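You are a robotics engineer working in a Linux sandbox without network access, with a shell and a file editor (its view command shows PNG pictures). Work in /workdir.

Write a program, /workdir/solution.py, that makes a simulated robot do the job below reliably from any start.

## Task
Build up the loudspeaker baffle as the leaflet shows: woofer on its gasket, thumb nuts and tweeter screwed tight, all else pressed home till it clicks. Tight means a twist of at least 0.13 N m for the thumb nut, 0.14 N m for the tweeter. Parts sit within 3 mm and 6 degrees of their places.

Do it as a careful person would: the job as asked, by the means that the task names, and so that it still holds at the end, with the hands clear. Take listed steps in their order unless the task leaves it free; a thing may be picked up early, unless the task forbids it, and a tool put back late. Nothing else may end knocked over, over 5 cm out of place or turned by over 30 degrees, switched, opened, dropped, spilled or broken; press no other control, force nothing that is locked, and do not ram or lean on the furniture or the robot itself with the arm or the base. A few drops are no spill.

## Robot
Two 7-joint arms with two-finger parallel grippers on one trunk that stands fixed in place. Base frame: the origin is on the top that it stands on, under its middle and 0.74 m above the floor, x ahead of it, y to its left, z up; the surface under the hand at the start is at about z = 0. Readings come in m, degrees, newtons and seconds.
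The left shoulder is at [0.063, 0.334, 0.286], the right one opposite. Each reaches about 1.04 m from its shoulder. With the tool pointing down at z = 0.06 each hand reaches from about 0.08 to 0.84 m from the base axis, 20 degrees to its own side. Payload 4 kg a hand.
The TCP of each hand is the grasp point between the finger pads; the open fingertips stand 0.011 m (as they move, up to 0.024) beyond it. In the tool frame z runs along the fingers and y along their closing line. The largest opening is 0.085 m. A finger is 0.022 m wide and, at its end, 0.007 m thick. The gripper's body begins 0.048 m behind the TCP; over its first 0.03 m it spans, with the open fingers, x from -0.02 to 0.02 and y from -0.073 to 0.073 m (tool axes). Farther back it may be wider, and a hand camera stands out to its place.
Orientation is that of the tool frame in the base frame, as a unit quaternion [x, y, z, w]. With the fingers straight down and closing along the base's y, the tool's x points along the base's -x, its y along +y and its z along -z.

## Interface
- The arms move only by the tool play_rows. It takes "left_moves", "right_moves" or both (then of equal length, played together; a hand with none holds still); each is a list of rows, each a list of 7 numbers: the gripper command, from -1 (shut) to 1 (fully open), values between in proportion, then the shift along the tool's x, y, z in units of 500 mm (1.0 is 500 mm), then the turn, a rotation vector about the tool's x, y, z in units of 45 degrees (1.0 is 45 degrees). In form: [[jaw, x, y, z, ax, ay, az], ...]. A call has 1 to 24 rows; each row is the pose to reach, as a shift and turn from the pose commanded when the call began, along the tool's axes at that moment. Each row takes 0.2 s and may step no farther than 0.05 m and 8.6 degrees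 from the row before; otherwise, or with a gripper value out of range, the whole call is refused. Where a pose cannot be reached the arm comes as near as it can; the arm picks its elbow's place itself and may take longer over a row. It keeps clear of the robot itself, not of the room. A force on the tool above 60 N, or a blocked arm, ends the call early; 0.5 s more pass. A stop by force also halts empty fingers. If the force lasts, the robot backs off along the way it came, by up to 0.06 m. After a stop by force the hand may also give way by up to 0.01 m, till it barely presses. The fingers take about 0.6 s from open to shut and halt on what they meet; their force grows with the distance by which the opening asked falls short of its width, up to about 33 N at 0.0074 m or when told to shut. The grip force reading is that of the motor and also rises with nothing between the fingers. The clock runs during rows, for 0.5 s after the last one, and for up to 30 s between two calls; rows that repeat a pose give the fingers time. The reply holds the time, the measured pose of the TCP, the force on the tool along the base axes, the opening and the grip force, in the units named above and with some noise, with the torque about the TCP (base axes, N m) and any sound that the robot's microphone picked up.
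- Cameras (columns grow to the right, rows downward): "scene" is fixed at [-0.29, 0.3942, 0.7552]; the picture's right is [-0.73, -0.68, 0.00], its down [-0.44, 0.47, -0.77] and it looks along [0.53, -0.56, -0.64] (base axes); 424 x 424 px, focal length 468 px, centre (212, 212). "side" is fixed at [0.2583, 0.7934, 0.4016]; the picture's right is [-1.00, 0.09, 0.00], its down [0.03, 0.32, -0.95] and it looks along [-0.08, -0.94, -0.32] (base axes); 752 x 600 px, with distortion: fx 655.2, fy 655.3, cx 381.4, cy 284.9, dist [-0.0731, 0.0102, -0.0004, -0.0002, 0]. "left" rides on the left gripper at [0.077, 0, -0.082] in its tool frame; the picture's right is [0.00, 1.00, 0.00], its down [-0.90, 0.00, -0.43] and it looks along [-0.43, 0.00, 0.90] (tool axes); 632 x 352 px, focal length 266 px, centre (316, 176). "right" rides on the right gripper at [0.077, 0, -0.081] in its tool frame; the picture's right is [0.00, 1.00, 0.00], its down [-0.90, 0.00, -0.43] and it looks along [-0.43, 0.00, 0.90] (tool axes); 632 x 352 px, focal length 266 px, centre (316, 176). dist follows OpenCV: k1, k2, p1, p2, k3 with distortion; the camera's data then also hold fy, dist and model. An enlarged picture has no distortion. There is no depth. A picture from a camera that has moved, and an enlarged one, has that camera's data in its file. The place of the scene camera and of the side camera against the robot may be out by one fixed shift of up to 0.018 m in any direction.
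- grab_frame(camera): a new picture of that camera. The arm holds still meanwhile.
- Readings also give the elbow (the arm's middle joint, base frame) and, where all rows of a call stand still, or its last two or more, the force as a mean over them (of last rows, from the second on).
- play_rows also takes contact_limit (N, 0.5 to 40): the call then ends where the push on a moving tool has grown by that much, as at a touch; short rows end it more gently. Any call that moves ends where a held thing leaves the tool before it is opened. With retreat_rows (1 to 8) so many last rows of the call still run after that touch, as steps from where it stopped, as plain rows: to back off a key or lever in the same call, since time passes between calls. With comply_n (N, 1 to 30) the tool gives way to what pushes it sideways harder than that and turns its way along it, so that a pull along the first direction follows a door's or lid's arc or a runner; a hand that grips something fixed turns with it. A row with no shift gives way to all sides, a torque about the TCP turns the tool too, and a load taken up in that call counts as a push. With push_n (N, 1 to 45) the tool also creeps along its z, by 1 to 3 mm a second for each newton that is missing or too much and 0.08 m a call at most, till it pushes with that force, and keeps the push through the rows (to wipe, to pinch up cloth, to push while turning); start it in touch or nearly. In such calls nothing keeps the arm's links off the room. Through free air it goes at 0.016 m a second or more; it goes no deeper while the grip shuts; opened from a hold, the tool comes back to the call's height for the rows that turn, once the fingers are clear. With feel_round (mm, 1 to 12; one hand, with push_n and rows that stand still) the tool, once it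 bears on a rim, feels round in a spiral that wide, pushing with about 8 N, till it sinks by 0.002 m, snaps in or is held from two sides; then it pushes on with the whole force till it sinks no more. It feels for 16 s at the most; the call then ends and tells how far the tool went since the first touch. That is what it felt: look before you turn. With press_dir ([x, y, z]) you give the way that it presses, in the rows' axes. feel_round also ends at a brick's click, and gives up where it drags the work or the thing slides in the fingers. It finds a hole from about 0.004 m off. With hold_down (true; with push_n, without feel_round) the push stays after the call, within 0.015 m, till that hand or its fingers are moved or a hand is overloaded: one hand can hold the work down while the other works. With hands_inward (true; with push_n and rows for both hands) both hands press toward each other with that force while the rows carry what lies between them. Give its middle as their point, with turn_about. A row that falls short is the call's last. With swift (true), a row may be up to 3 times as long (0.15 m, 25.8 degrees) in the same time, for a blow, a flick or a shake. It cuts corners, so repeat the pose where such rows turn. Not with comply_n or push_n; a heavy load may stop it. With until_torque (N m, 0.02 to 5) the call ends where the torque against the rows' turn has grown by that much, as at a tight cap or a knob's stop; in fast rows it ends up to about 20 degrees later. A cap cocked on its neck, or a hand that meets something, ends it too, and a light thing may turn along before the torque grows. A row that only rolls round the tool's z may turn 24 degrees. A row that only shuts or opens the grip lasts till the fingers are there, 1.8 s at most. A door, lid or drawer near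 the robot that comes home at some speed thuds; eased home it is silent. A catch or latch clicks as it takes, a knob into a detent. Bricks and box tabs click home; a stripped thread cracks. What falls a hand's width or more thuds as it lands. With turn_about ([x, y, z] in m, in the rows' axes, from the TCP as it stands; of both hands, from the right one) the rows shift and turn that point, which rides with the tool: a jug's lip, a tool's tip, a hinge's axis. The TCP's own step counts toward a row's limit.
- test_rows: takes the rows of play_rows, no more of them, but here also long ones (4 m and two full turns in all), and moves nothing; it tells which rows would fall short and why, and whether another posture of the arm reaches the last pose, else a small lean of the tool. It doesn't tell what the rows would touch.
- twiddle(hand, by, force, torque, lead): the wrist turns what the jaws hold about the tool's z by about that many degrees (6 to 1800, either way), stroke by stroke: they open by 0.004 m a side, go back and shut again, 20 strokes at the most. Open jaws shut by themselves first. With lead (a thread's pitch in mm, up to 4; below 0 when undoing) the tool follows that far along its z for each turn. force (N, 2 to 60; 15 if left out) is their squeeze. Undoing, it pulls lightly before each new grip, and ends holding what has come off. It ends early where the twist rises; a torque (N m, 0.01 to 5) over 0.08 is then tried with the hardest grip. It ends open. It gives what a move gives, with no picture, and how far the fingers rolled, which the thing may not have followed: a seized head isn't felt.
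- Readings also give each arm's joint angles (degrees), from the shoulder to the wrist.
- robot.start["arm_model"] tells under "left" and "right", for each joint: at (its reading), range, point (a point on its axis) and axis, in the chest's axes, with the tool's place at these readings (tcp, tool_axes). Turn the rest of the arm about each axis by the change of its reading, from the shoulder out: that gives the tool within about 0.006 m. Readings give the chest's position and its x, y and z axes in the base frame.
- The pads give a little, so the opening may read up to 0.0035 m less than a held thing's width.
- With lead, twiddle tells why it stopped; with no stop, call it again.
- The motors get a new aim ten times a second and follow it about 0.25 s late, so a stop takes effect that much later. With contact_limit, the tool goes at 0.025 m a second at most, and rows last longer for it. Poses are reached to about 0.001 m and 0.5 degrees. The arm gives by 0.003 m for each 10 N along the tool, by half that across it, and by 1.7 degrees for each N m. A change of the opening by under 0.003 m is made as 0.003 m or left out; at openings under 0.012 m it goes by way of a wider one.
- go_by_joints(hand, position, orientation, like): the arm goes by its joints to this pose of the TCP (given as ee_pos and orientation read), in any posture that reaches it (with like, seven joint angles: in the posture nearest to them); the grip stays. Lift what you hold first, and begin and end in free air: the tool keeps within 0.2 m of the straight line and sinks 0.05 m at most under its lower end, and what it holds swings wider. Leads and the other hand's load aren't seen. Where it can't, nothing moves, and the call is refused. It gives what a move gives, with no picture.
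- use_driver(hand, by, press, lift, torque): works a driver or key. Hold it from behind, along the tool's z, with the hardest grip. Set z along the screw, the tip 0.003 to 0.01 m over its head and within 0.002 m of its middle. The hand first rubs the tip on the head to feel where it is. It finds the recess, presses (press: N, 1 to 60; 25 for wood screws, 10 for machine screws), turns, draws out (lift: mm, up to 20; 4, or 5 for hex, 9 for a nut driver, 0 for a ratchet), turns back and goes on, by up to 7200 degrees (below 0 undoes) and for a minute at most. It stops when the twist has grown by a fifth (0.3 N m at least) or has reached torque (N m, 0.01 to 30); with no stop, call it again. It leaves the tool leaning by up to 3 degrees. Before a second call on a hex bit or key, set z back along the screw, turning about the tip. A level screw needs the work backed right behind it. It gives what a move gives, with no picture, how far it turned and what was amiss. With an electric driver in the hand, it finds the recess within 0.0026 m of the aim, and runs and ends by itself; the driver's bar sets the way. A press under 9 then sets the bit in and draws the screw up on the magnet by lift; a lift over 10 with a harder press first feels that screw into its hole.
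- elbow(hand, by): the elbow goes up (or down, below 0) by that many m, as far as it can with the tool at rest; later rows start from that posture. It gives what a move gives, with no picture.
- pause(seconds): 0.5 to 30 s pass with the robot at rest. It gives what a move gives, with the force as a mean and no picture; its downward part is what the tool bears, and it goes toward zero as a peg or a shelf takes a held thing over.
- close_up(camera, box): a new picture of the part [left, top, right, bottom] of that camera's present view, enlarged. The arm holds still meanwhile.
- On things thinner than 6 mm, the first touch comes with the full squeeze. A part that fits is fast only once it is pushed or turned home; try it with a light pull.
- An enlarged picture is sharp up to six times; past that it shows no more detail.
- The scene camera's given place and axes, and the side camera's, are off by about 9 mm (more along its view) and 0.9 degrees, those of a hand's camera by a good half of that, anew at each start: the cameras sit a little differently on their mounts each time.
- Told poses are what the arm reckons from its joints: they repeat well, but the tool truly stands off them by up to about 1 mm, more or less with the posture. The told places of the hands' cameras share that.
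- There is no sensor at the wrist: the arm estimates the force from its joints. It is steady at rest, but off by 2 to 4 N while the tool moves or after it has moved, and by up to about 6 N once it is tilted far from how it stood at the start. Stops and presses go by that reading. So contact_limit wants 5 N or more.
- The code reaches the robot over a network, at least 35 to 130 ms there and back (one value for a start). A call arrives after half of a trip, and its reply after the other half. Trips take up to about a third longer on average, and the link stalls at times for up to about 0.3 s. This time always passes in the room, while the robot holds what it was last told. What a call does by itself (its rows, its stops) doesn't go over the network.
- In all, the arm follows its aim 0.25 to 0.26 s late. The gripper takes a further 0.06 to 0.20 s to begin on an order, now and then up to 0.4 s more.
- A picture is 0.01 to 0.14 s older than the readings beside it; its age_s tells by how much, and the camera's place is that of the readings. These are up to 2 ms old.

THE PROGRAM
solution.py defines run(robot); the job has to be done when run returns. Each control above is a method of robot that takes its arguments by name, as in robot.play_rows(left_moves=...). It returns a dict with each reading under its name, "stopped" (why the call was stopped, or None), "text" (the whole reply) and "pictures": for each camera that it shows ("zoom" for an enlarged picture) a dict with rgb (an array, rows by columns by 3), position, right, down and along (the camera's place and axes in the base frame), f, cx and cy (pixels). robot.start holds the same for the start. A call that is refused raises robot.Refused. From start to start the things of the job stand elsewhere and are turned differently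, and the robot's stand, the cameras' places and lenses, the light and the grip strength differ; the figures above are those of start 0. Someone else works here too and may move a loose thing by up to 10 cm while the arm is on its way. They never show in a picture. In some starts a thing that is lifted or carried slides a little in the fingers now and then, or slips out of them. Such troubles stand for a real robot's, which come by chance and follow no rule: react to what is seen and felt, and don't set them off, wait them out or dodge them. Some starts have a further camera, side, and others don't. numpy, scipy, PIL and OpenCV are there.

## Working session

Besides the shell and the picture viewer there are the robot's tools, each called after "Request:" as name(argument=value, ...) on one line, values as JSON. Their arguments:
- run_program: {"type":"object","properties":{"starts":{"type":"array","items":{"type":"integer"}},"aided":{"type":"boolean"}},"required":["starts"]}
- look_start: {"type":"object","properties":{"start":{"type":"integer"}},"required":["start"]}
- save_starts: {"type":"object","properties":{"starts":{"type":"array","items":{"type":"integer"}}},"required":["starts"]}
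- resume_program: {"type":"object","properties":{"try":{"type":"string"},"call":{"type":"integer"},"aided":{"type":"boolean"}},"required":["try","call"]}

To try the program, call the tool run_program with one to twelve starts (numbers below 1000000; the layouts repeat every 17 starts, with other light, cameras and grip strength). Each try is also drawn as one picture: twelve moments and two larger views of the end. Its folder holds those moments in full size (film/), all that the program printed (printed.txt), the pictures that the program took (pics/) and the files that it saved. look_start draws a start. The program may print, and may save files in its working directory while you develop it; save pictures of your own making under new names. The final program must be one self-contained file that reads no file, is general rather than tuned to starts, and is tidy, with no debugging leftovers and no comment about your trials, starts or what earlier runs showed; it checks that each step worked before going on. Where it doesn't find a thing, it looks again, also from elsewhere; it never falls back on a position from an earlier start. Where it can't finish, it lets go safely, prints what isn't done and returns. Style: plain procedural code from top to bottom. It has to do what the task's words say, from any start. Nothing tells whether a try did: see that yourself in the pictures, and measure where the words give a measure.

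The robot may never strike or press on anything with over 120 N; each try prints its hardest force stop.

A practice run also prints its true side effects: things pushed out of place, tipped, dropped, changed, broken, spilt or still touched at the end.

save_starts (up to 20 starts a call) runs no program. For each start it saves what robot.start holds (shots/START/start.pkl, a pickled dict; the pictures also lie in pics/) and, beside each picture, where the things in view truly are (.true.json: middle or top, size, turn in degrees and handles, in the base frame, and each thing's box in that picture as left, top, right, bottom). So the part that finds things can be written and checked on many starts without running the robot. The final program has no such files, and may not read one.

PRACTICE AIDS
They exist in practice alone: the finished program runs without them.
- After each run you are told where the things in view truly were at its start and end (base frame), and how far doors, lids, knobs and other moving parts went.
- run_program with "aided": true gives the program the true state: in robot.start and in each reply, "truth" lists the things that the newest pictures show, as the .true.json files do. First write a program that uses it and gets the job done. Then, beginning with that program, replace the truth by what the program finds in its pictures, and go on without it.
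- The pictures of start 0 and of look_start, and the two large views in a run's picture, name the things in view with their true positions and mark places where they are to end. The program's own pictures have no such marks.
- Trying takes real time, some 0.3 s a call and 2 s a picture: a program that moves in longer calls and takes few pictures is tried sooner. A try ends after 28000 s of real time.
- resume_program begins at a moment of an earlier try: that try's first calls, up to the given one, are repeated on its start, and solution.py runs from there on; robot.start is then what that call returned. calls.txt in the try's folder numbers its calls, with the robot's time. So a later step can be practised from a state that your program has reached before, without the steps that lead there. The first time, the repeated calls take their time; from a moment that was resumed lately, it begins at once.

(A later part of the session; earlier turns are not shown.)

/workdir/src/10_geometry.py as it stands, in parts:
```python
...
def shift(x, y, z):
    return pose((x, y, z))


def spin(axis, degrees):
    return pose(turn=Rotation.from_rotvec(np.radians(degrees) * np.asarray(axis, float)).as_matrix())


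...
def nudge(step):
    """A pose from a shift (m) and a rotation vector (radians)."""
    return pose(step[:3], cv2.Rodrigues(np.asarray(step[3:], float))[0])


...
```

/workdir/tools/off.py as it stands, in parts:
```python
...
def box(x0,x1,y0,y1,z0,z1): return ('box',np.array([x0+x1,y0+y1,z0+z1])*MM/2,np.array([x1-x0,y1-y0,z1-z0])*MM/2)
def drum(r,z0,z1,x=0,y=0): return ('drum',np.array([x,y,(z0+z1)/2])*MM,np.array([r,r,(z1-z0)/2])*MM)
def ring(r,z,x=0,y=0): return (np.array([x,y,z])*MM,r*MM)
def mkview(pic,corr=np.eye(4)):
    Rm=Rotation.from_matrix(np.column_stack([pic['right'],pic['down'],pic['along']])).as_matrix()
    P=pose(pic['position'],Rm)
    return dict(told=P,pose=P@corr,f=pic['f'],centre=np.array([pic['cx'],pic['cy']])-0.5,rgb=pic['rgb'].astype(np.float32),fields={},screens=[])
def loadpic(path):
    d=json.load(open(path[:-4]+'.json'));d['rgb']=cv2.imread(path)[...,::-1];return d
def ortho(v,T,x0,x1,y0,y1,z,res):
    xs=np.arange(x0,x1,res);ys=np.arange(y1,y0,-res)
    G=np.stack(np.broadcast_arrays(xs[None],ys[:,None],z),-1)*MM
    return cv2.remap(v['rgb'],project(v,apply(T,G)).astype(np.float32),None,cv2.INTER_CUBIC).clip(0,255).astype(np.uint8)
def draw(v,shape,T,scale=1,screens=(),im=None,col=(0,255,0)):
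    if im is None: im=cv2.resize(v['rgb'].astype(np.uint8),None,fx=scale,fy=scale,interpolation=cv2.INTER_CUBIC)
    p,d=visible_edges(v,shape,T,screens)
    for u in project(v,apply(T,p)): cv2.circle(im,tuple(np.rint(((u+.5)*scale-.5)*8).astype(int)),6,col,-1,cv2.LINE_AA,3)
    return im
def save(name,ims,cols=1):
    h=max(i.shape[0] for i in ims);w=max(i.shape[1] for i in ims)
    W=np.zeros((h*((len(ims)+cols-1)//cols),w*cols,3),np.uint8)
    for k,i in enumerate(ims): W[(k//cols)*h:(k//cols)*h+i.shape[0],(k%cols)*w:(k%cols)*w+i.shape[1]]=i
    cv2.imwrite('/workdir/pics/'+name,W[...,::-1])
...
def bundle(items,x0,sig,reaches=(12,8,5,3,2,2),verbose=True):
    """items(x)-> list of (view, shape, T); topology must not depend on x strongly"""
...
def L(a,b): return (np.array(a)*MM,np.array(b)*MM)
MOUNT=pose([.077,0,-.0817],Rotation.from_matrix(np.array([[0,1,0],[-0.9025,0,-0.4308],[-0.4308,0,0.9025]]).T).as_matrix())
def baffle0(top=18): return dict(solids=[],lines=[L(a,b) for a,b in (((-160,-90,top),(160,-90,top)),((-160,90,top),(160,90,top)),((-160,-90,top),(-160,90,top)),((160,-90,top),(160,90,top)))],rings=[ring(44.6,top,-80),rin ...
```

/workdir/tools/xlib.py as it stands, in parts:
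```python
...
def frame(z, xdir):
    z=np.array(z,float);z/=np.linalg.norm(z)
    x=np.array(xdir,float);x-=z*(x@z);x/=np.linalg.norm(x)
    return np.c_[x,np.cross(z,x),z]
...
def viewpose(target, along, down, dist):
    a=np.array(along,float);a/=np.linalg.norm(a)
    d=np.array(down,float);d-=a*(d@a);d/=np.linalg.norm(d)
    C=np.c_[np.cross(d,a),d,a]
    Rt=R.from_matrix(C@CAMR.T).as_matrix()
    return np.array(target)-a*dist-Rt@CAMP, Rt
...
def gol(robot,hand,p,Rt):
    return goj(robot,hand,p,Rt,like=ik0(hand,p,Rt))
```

View /workdir/pics/a.png

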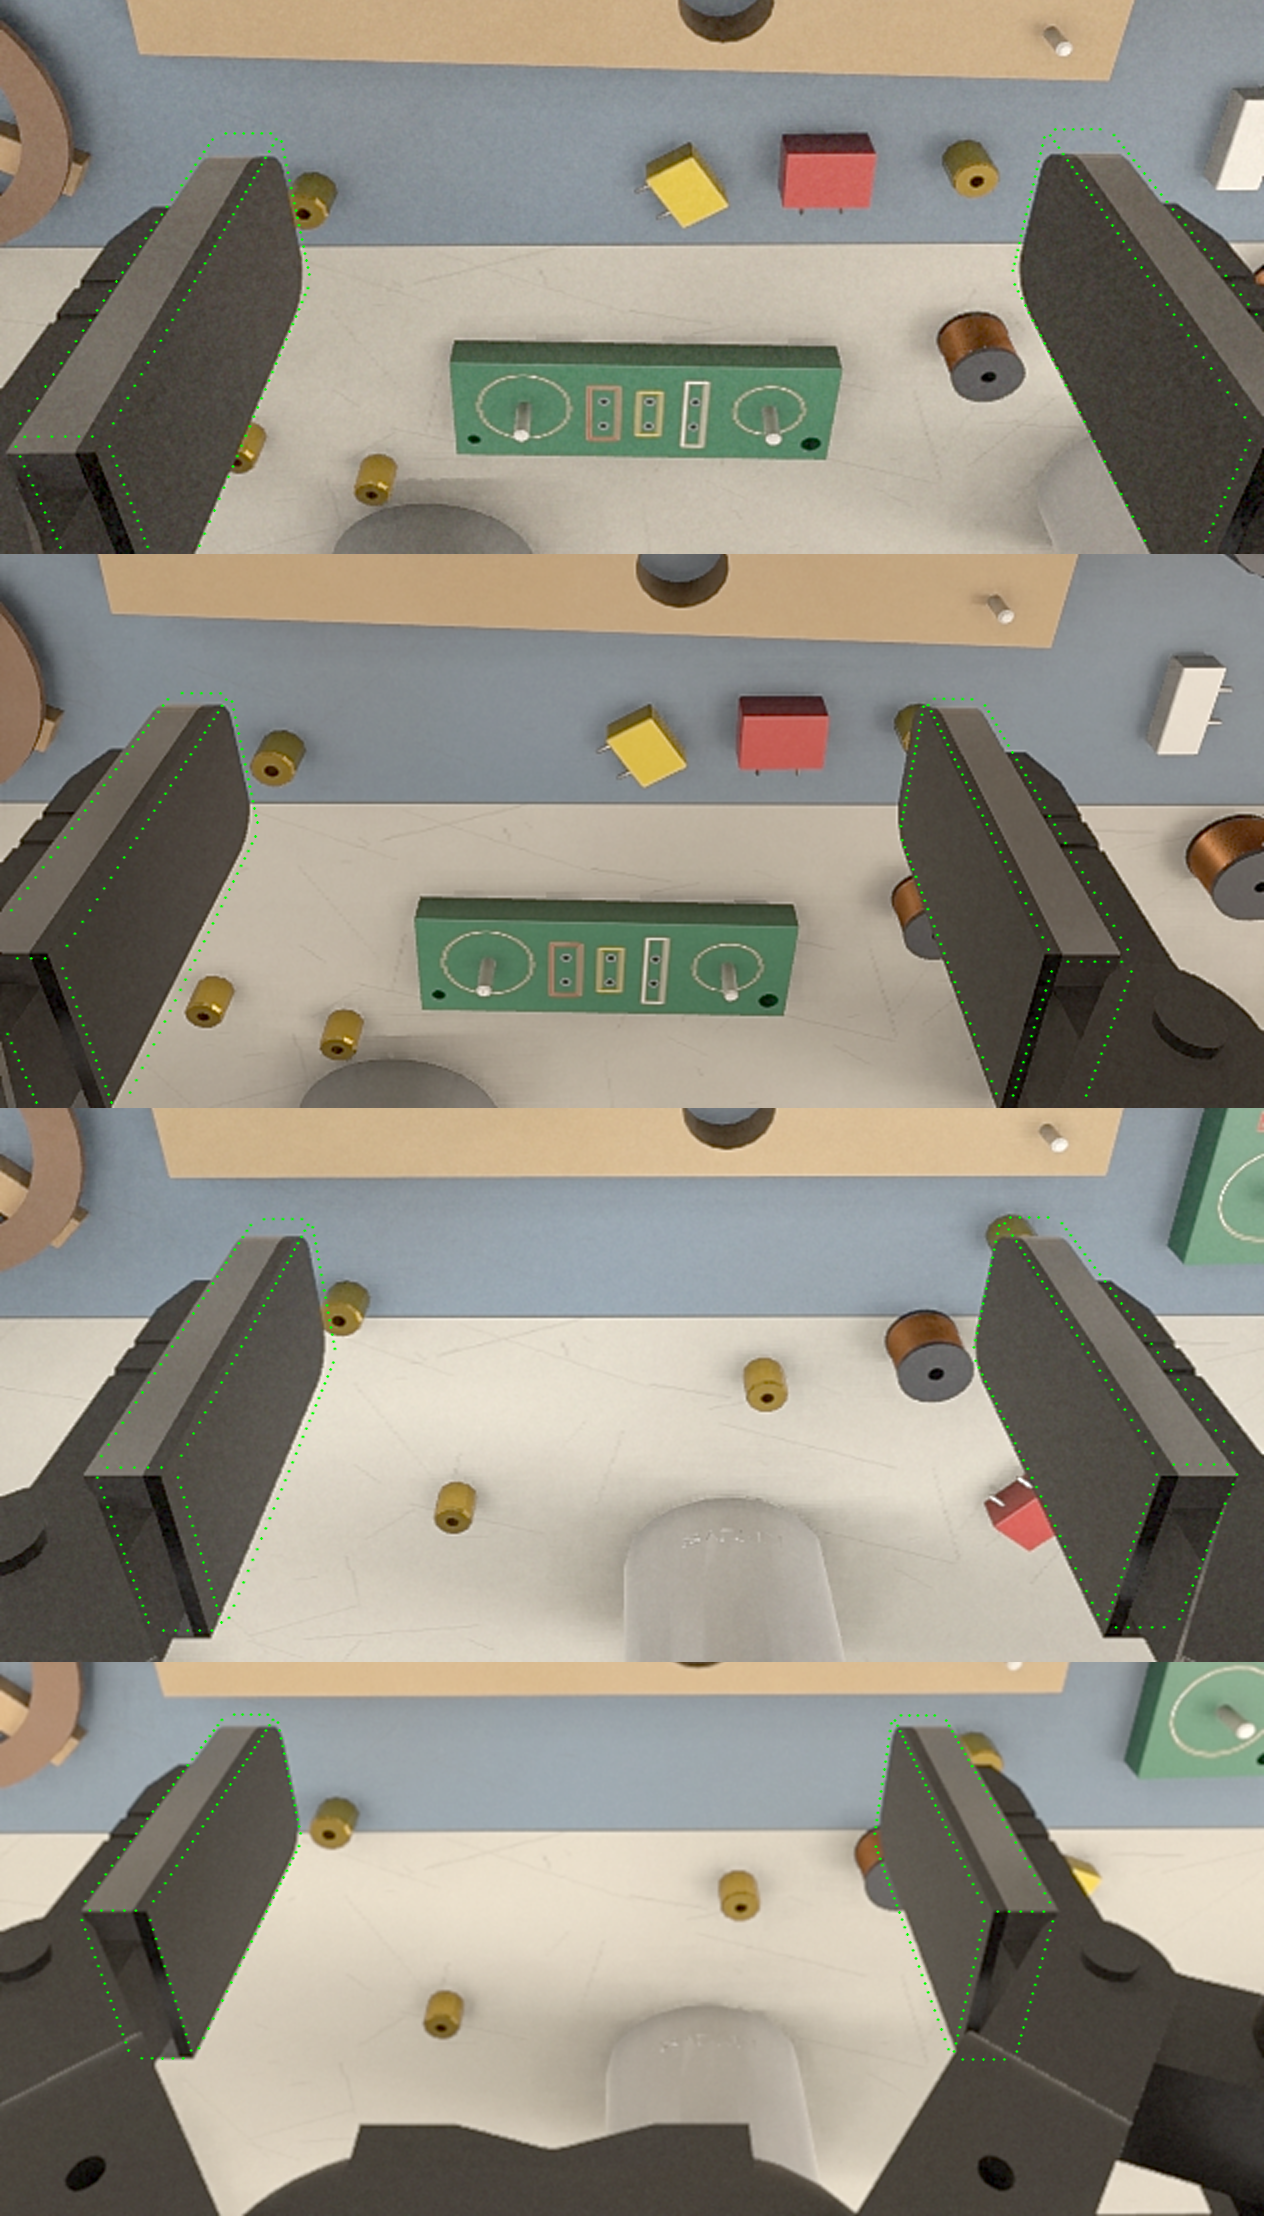

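```bash
cd /workdir; cat > /tmp/fing2.py <<'E'
exec(open('/workdir/tools/off.py').read())
data=pickle.load(open('/tmp/data.pkl','rb'))
def fing(d):
    yi,yo,ym,tip,ez,rz,xw,x0=d
    ls=[]
    for s in(1,-1):
        ls+=[L((x0-xw,s*yi,-24),(x0-xw,s*yi,5)),L((-5,s*yi,tip),(6,s*yi,tip)),L((x0+xw,s*yo,-12),(x0+xw,s*yo,5)),L((x0+xw,s*ym,-24),(x0+xw,s*ym,3)),L((9.5,s*44,ez),(9.5,s*49.5,ez)),L((x0+xw,s*44.5,rz),(x0+xw,s*49.5,rz))]
    return dict(solids=[],lines=ls)
d0=[42.8,50,44,11,9.6,-26.5,11,0]
def items(x):
    out=[];F=fing(x[-8:])
    for k,(s,hand,x0,views,fv) in enumerate(data):
        y=x[10*k:10*k+10];C=nudge(y[4:10])
        out+=[(dict(v,pose=v['told']@C),baffle0(),shift(*y[:3])@spin(Z,y[3])) for i,v in enumerate(views) if i in(0,2,3,4)]
        out+=[(dict(v,pose=MOUNT@C),F,np.eye(4)) for v in fv]
    return out
x0=np.concatenate([d[2] for d in data]+[d0]);sig=np.concatenate([[.003,.003,.002,1]+[.008]*3+[.01]*3]*6+[[1]*8])
x,sg=bundle(items,x0,sig,(10,7,5,3,2))
print(x[-8:],sg[-8:])
for k in range(6): y=x[10*k:10*k+10];print(data[k][:2],(y[:3]*1000).round(1),y[3].round(2),(y[4:7]*1000).round(1),np.degrees(y[7:10]).round(2))
# fingers alone
F=fing(x[-8:])
for k,(s,hand,x0,views,fv) in enumerate(data):
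  for v in fv:
    y,sg=bundle(lambda y:[(dict(v,pose=MOUNT@nudge(y)),F,np.eye(4))],x[10*k+4:10*k+10],[.008]*3+[.01]*3,(4,3,2,2),False)
    print(s,hand,(y[:3]*1000).round(1),np.degrees(y[3:]).round(2),(sg[:3]*1000).round(1),np.degrees(sg[3:]).round(2))
pickle.dump(x,open('/tmp/calx.pkl','wb'))
E
python3 /tmp/fing2.py
```

```text
223:1.00/0.07 246:1.00/0.12 299:1.00/0.08 230:1.00/0.07 153:1.00/0.06 153:0.99/0.07 135:1.00/0.14 241:1.00/0.17 287:1.00/0.11 229:1.00/0.12 142:0.95/0.18 142:0.94/0.18 202:0.99/0.12 239:0.99/0.08 287:1.00/0.09 228:1.00/0.13 146:0.99/0.06 146:0.99/0.10 141:0.94/0.20 226:1.00/0.08 273:1.00/0.11 215:0.97/0.10 134:0.99/0.13 134:0.99/0.12 159:0.95/0.17 234:0.99/0.20 283:1.00/0.14 219:1.00/0.12 144:0.98/0.14 144:1.00/0.13 103:1.00/0.11 233:1.00/0.11 276:1.00/0.09 225:1.00/0.06 134:0.97/0.06 134:0.99/0.06
[ 42.9118  49.5804  44.4817  10.9693   9.0805 -26.6357  10.9947  -0.3724] [0.2754 0.3363 0.3011 0.6207 0.482  0.459  0.2091 0.5005]
(0, 'left') [388.1 -98.5  -0.3] -92.13 [-3.4 -0.2 11.9] [-0.06  0.05  0.25]
(0, 'right') [390.  -98.8   1.4] -92.05 [ 5.6 -1.4 -0.2] [ 0.51  0.67 -0.65]
(2, 'left') [ 373.3 -289.6   -0.1] -89.93 [-2.6  1.4  0.4] [ 0.4   0.06 -0.07]
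(2, 'right') [ 372.2 -289.2    0.6] -89.88 [  6.3   5.4 -13.1] [-0.62  0.01 -0.03]
(3, 'left') [322.  -38.6  -0.5] -90.0 [-2.8  6.1 -2.5] [-0.29  0.07  0.18]
(3, 'right') [322.3 -40.    0.4] -90.05 [ 0.8 -4.4 -9. ] [-0.23 -0.31 -0.08]
0 left [-3.4 -0.2 11.8] [-0.01  0.05  0.24] [0.6 0.4 0.2] [0.3  0.25 0.16]
0 left [-3.4 -0.2 11.9] [-0.03  0.05  0.23] [0.6 0.4 0.2] [0.29 0.25 0.15]
0 right [ 6.1 -1.4 -0. ] [ 0.5   0.57 -0.38] [0.7 0.5 0.2] [0.33 0.28 0.17]
0 right [ 6.1 -1.4 -0. ] [ 0.51  0.57 -0.38] [0.7 0.5 0.2] [0.32 0.28 0.17]
2 left [-2.6  1.4  0.4] [ 0.37  0.08 -0.05] [0.7 0.5 0.2] [0.3  0.28 0.15]
2 left [-2.7  1.5  0.5] [ 0.44  0.09 -0.06] [0.7 0.5 0.2] [0.31 0.28 0.16]
2 right [  6.2   5.4 -13.1] [-0.68  0.07 -0.01] [0.8 0.6 0.2] [0.35 0.32 0.17]
2 right [  6.1   5.4 -13.1] [-0.67  0.08 -0.04] [0.8 0.6 0.2] [0.34 0.32 0.16]
3 left [-2.7  6.3 -2.6] [-0.16  0.03  0.24] [0.7 0.5 0.2] [0.31 0.29 0.15]
3 left [-2.6  6.4 -2.6] [-0.12  0.    0.24] [0.7 0.5 0.2] [0.31 0.3  0.15]
3 right [ 0.9 -4.5 -9. ] [-0.25 -0.34 -0.06] [0.8 0.6 0.3] [0.36 0.3  0.18]
3 right [ 0.9 -4.4 -9. ] [-0.18 -0.33 -0.06] [0.7 0.6 0.3] [0.34 0.29 0.17]
```

```bash
cd /workdir; cat > /tmp/parts.py <<'E'
exec(open('/workdir/tools/off.py').read())
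x=pickle.load(open('/tmp/calx.pkl','rb'));C={'l':nudge(x[4:10]),'r':nudge(x[14:20])}
def V(n,run='003'):
    h='l' if (n<50 if run=='003' else n<20) else 'r'
    return mkview(loadpic(f'/workdir/runs/{run}_start0/pics/{n:03d}_zoom.png'),C[h])
ims=[]
def fit(name,views,T0,fn,d0,ds=1.,show=(0,1),yaw=2):
    n=len(views)
    def items(x):
        T=shift(x[0],x[1],0)@T0;T[:3,:3]=spin(Z,x[2])[:3,:3]@T[:3,:3];sh=fn(*x[3+3*n:])
        return [(v,sh,shift(*x[3+3*k:6+3*k])@T) for k,v in enumerate(views)]
    x,s=bundle(items,[0,0,0]+[0]*3*n+list(d0),[.002,.002,yaw]+[.0005]*3*n+list(np.ones(len(d0))*ds),(14,10,7,5,4,3,2))
    print(name,(x[:2]*1000).round(1),x[2].round(1),'dims',x[3+3*n:].round(2),'+-',s[3+3*n:].round(2))
    it=items(x)
    for k in show:
        if k<n: ims.append(draw(*it[k]))
F=lambda x,y,yaw,z=0:shift(x,y,z)@spin(Z,yaw)
fit('woofer',[V(12),V(16),V(5,'004')],F(.464,.182,-84),lambda R,t,e,re,rh,rm,z0,z1:dict(solids=[drum(R,0,t),drum(rm,z0,z1)]+[drum(re,0,t,a*e,b*e) for a in(1,-1) for b in(1,-1)],rings=[ring(rh,t,a*e,b*e) for a in(1,-1) for b in(1,-1)]),[60,4,47.5,9,3,27,36,52])
fit('gasket',[V(20),V(24),V(8,'004')],F(.276,.164,0),lambda R,r,z:dict(solids=[],rings=[ring(R,z),ring(r,z)]),[63,47,11])
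fit('nut',[V(28),V(15,'004')],F(.235,.023,0),lambda r,h,rt,rh:dict(solids=[drum(r,0,h-1)],rings=[ring(rt,h),ring(rh,h)]),[8.4,14,7.3,2.6],show=(0,))
def cap(w,t,h,s,l): return dict(solids=[box(-w/2,w/2,-t/2,t/2,0,h),drum(.5,-l,0,s),drum(.5,-l,0,-s)],rounding=.0008)
lie=lambda x,y,yaw,t,h:F(x,y,yaw,t/2000)@spin(X,90)@shift(0,0,-(h-8)/2000)
fit('red',[V(40),V(44)],lie(.243,-.167,90,13,25),cap,[32,13,25,7.2,8])
fit('yellow',[V(40),V(44)],lie(.238,-.113,32,10,20),cap,[27,10,20,7.2,8],show=(1,))
fit('res',[V(64),V(26,'004'),V(33,'004')],lie(.259,-.323,180,9,16),cap,[40,9,16,7.2,8],show=(0,))
def board(t,hx,hy,r1,r2,p1,p2,rp,zp,c1,c2,s,a,b,c):
    return dict(solids=[box(-28,28,-80,80,0,t),drum(rp,t,zp,0,p1),drum(rp,t,zp,0,p2)],rings=[ring(r1,t,hx,hy),ring(r2,t,hx,-hy)]+[ring(1.6,t,q*s,y) for q in(1,-1) for y in(a,b,c)])
fit('board',[V(47),V(75)],F(.125,-.101,178),board,[10,18,72,4.6,3.2,52,-50,3,26,15,19,7.5,21,2,-17])
fit('tweeter',[V(52),V(13,'004'),V(31,'004'),V(36,'004')],F(.352,-.319,0),lambda R,z0,z1,r,h:dict(solids=[drum(R,z0,z1),drum(r,z1,h)]),[25.7,12,26,16.5,36],2,show=(0,3))
tl=lambda x,y,yaw:F(x,y,yaw,.0165)@spin(Y,93)@shift(0,0,-.04)
tube=lambda r,R,z0,z1,h,b:dict(solids=[drum(r,b,h),drum(R,z0,z1)])
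fit('tube',[V(57),V(22,'004'),V(31,'004')],tl(.467,-.329,-117),tube,[15,18,12,15,80,0],show=(0,))
fit('tube2',[V(61),V(22,'004')],tl(.627,-.408,-38),tube,[15,18,12,15,80,0],show=(0,))
coil=lambda r,h,rh:dict(solids=[drum(r,0,h)],rings=[ring(rh,h)])
fit('large',[V(68),V(26,'004')],F(.183,-.363,0),coil,[19,20,3.2],show=())
fit('small',[V(72),V(26,'004')],F(.155,-.238,0),coil,[14.5,20,3.2],show=(0,))
def baf(e,rs,zs,px,py,r1,r2,zp):
    b=baffle0();b['solids']=[drum(rs,18,zs,-80+a*e,c*e) for a in(1,-1) for c in(1,-1)]+[drum(r1,18,zp,px,py),drum(r2,18,zp,px,-py)];return b
fit('baffle',[V(32),V(36),V(15,'004'),V(33,'004'),V(13,'004')]+[mkview(loadpic(f'/workdir/runs/002_start0/pics/{n:03d}_zoom.png'),C['l']) for n in(3,4)],F(.389,-.099,-92),baf,[47.5,2.5,35,136,72,4.3,3,28],show=(1,5))
save('a.png',ims,3)
E
python3 /tmp/parts.py
```

```text
432:0.86/0.18 567:0.79/0.12 253:0.77/0.31
woofer [-1.   0.3] -0.5 dims [60.06  2.94 47.49  8.96  2.91 26.48 35.93 51.  ] +- [0.11 0.24 0.09 0.07 0.11 0.08 0.68 0.23]
307:0.94/0.10 494:1.00/0.10 126:0.95/0.13
gasket [-0.8  0.5] 0.0 dims [62.88 46.86 11.36] +- [0.14 0.11 0.49]
280:0.76/0.43 46:0.65/0.68
nut [-1.2 -0.1] -0.0 dims [ 8.37 13.63  7.49  2.73] +- [0.05 0.17 0.05 0.07]
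240:0.75/0.40 336:0.73/0.27
red [-0.3 -0.2] 0.4 dims [31.89 13.55 24.86  7.48  7.34] +- [0.1  0.13 0.09 0.07 0.12]
187:0.80/0.26 279:0.78/0.29
yellow [-1.1 -0. ] 0.2 dims [26.98  9.67 20.08  7.55  7.65] +- [0.12 0.17 0.07 0.08 0.13]
196:0.78/0.16 77:0.92/0.25 63:0.70/0.56
res [1.9 0.3] 0.4 dims [38.63  9.29 16.    7.55  7.3 ] +- [0.26 0.84 0.09 0.09 0.14]
434:0.76/0.17 549:0.84/0.24
board [-0.3 -0.5] 0.4 dims [ 11.69  17.87  72.05   4.49   3.16  52.89 -51.47   3.18  25.96  15.    19.     7.84  21.     1.75 -17.42] +- [0.12 0.17 0.17 0.15 0.18 0.18 0.25 0.11 0.99 1.   1.   0.17 0.27 0.24 0.27]
228:0.72/0.36 63:0.29/1.46 61:0.70/0.72 56:0.75/0.65
tweeter [ 2.  -0.4] 0.0 dims [25.25 11.77 28.43 16.07 36.55] +- [0.13 1.39 0.87 0.09 0.91]
312:0.76/0.13 76:0.93/0.29 71:0.51/0.41
tube [1.6 0. ] 0.2 dims [15.05 17.88 11.48 15.64 80.13 -0.43] +- [0.07 0.29 0.49 0.49 0.51 0.5 ]
369:0.61/0.26 73:0.70/0.28
tube2 [ 2.9 -0.1] 0.3 dims [15.26 18.13 11.44 13.56 82.9  -0.42] +- [0.07 0.12 0.51 0.5  0.55 0.51]
155:1.00/0.12 48:0.50/1.01
large [2.2 0.5] -0.0 dims [19.04 20.12  3.25] +- [0.1  0.96 0.07]
223:0.83/0.11 40:0.88/0.67
small [0.7 0.2] -0.0 dims [14.55 20.14  3.23] +- [0.06 0.16 0.08]
657:0.87/0.14 562:0.84/0.16 299:0.90/0.13 301:0.84/0.43 430:0.93/0.11 287:0.94/0.14 329:0.83/0.11
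baffle [-0.8  0.4] -0.1 dims [ 47.29   1.31  35.35 136.16  72.12   3.96   2.39  27.97] +- [0.09 0.08 0.19 0.22 0.22 0.14 0.19 0.47]
```

View /workdir/pics/a.png

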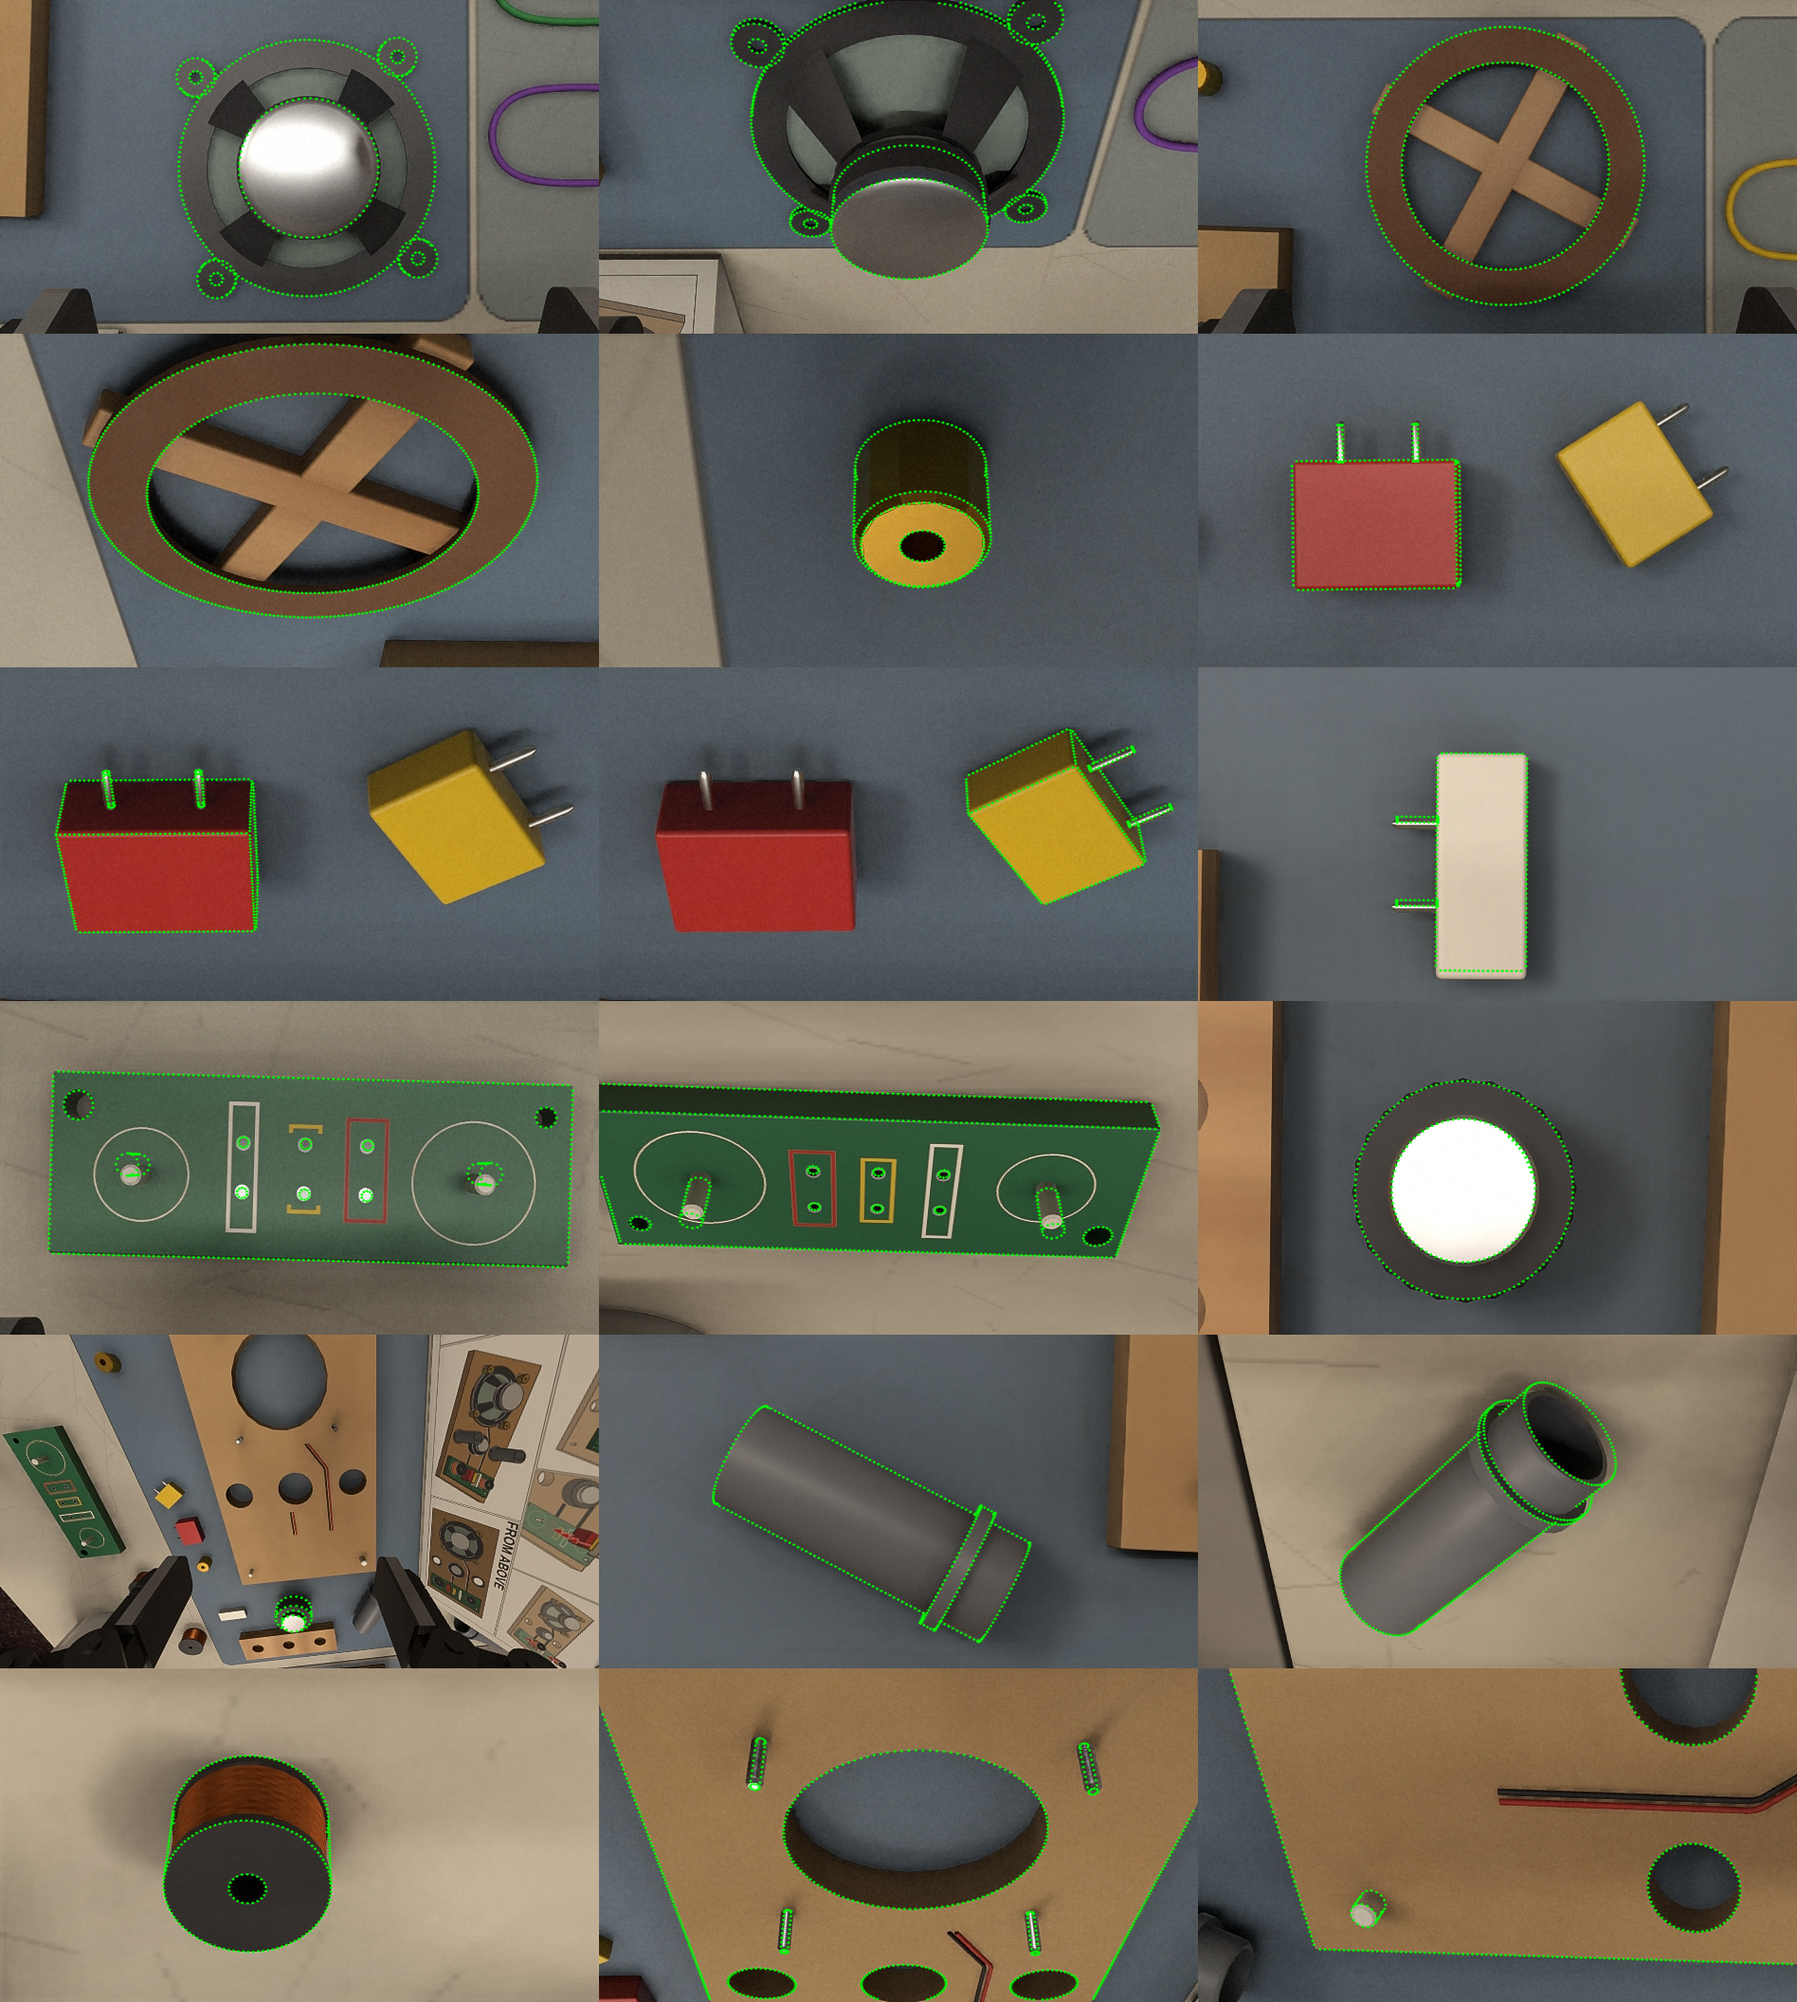

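```bash
cd /workdir; cat > /tmp/parts2.py <<'E'
exec(open('/tmp/parts.py').read().split("fit('woofer'")[0])
def board(t,hx,hy,r1,r2,p1,p2,px,rp,zp,c1,c2,s,sx,a,b,c):
    return dict(solids=[box(-28,28,-80,80,0,t),drum(rp,t,zp,px,p1),drum(rp,t,zp,px,p2)],rings=[ring(r1,t,hx,hy),ring(r2,t,hx,-hy),ring(c1,t,px,p1),ring(c2,t,px,p2)]+[ring(1.9,t,sx+q*s,y) for q in(1,-1) for y in(a,b,c)])
fit('board',[V(47),V(75)],F(.125,-.101,178),board,[12,18,72,4.5,3.2,53,-51,-2,3,26,14.5,19,7.5,-2,21,2,-17])
v=V(47)
im=ortho(v,F(.1247,-.1015,178.4)@spin(Z,90),-85,85,-35,35,11.7,0.125)
for g in range(-80,90,10): cv2.line(im,((g+85)*8,0),((g+85)*8,20),(255,255,255),1)
cv2.line(im,(0,280),(1360,280),(255,255,255),1);cv2.line(im,(680,0),(680,560),(255,255,255),1)
save('a.png',[im,np.hstack(ims)])
E
python3 /tmp/parts2.py
cat tools/xlib.py > solution.py; cat >> solution.py <<'E'
def run(robot):
    log=[]
    def go(hand,p,Rt):
        try: r=gol(robot,hand,p,Rt)
        except robot.Refused as e:
            print('refused',hand,p,e); return
        log.append(('go',hand,{k:v for k,v in r.items() if k!='pictures'},(p,Rt)))
    def shot(cam,box):
        r=robot.close_up(camera=cam,box=box); log.append(('shot',cam,None,r['pictures']['zoom']))
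    def rows(hand,rs,**k):
        r=robot.play_rows(**{hand+'_moves':rs},**k); log.append(('go',hand,{k:v for k,v in r.items() if k!='pictures'},rs)); return r
    # right hand stands as a model, left camera looks at it from the side
    go('right',[0.38,-0.30,0.22],frame([0,0,-1],[1,0,0]))
    go('left',*viewpose([0.38,-0.30,0.33],[0,-1,0],[0,0,-1],0.5))
    shot('left',[100,20,532,260])
    for j in (0.0,-0.55):
        r=rows('right',[[j,0,0,0,0,0,0]]*2); print(j,r['right_gripper_width'],r['time_s'])
    rows('right',[[1,0,0,0,0,0,0.5*i] for i in (1,2,3,4,4)])
    shot('left',[100,20,532,260])
    for j in (0.0,-0.55,-1):
        r=rows('right',[[j,0,0,0,0,0,0]]*2); print(j,r['right_gripper_width'],r['time_s'])
        shot('left',[170,110,460,270])
    rows('right',[[1,0,0,0,0,0,0]]*2)
    go('right',[0.30,-0.62,0.30],frame([0,0,-1],[1,0,0]))
    go('left',*viewpose([0.0,0.0,0.1],[-0.75,0,-0.6],[-1,0,0],0.42))
    shot('left',[100,20,532,260])
    go('left',*viewpose([0.352,-0.319,0.02],[0,-0.85,-0.5],[0,0,-1],0.27))
    shot('left',[250,140,382,212])
    shot('left',[0,0,632,352])
    pickle.dump(log,open('log.pkl','wb'))
E
```

```text
572:0.85/0.19 692:0.87/0.27
board [-0.4 -0.5] 0.4 dims [ 11.81  17.85  72.05   4.5    3.16  52.1  -50.72  -2.92   3.09  25.14  14.03  18.93   7.45  -3.12  20.13   1.82 -16.87] +- [0.12 0.17 0.17 0.15 0.18 0.09 0.12 0.07 0.07 0.24 0.07 0.07 0.25 0.25 0.54 0.5  0.5 ]
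```

View /workdir/pics/a.png

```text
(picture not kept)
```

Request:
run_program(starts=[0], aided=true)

```text
start 0: the program ran to its end; ended at 48 s after 20 calls; force stops 0; side effects: ls baffle is still touched; picture: runs/005_start0/film.png
truly, at the start (base frame, m): loudspeaker baffle middle [0.389, -0.099, 0.018], turned -92.0 degrees; woofer gasket middle [0.276, 0.164, 0.01], turned 106.0 degrees; woofer middle [0.464, 0.182, 0.026], turned -84.0 degrees; thumb nut middle [0.098, 0.074, 0.007], turned -100.0 degrees; thumb nut middle [0.235, 0.023, 0.007], turned -71.0 degrees; thumb nut middle [0.076, 0.018, 0.007], turned 120.0 degrees; thumb nut middle [0.248, -0.22, 0.007], turned -125.0 degrees; tweeter middle [0.352, -0.319, 0.018], turned 106.0 degrees; port tube middle [0.627, -0.408, 0.017], turned -38.0 degrees; port tube middle [0.467, -0.329, 0.017], turned -117.0 degrees; crossover board middle [0.125, -0.101, 0.013], turned 178.0 degrees; large coil middle [0.183, -0.363, 0.01], turned -122.0 degrees; small coil middle [0.155, -0.238, 0.01], turned 109.0 degrees; bass capacitor middle [0.243, -0.167, 0.007], turned 90.0 degrees; treble capacitor middle [0.238, -0.113, 0.005], turned 32.0 degrees; ceramic resistor middle [0.259, -0.323, 0.005], turned -180.0 degrees
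truly, at the end (base frame, m): loudspeaker baffle middle [0.38, -0.101, 0.018], turned -93.0 degrees; woofer gasket middle [0.276, 0.164, 0.01], turned 106.0 degrees; woofer middle [0.464, 0.182, 0.026], turned -84.0 degrees; thumb nut middle [0.098, 0.074, 0.007], turned -100.0 degrees; thumb nut middle [0.235, 0.023, 0.007], turned -71.0 degrees; thumb nut middle [0.076, 0.018, 0.007], turned 120.0 degrees; thumb nut middle [0.248, -0.22, 0.007], turned -125.0 degrees; tweeter middle [0.352, -0.319, 0.018], turned 106.0 degrees; port tube middle [0.627, -0.408, 0.017], turned -38.0 degrees; port tube middle [0.467, -0.329, 0.017], turned -117.0 degrees; crossover board middle [0.125, -0.101, 0.013], turned 178.0 degrees; large coil middle [0.183, -0.363, 0.01], turned -122.0 degrees; small coil middle [0.155, -0.238, 0.01], turned 109.0 degrees; bass capacitor middle [0.243, -0.167, 0.007], turned 90.0 degrees; treble capacitor middle [0.238, -0.113, 0.005], turned 32.0 degrees; ceramic resistor middle [0.259, -0.323, 0.005], turned -180.0 degrees
refused left [0.38       0.09282848 0.29583472] it found no way there; nothing moved
0.0 0.0433 9.5
-0.55 0.0191 10.8
0.0 0.0424 14.5
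-0.55 0.0195 16.1
-1 0.0 17.5
```

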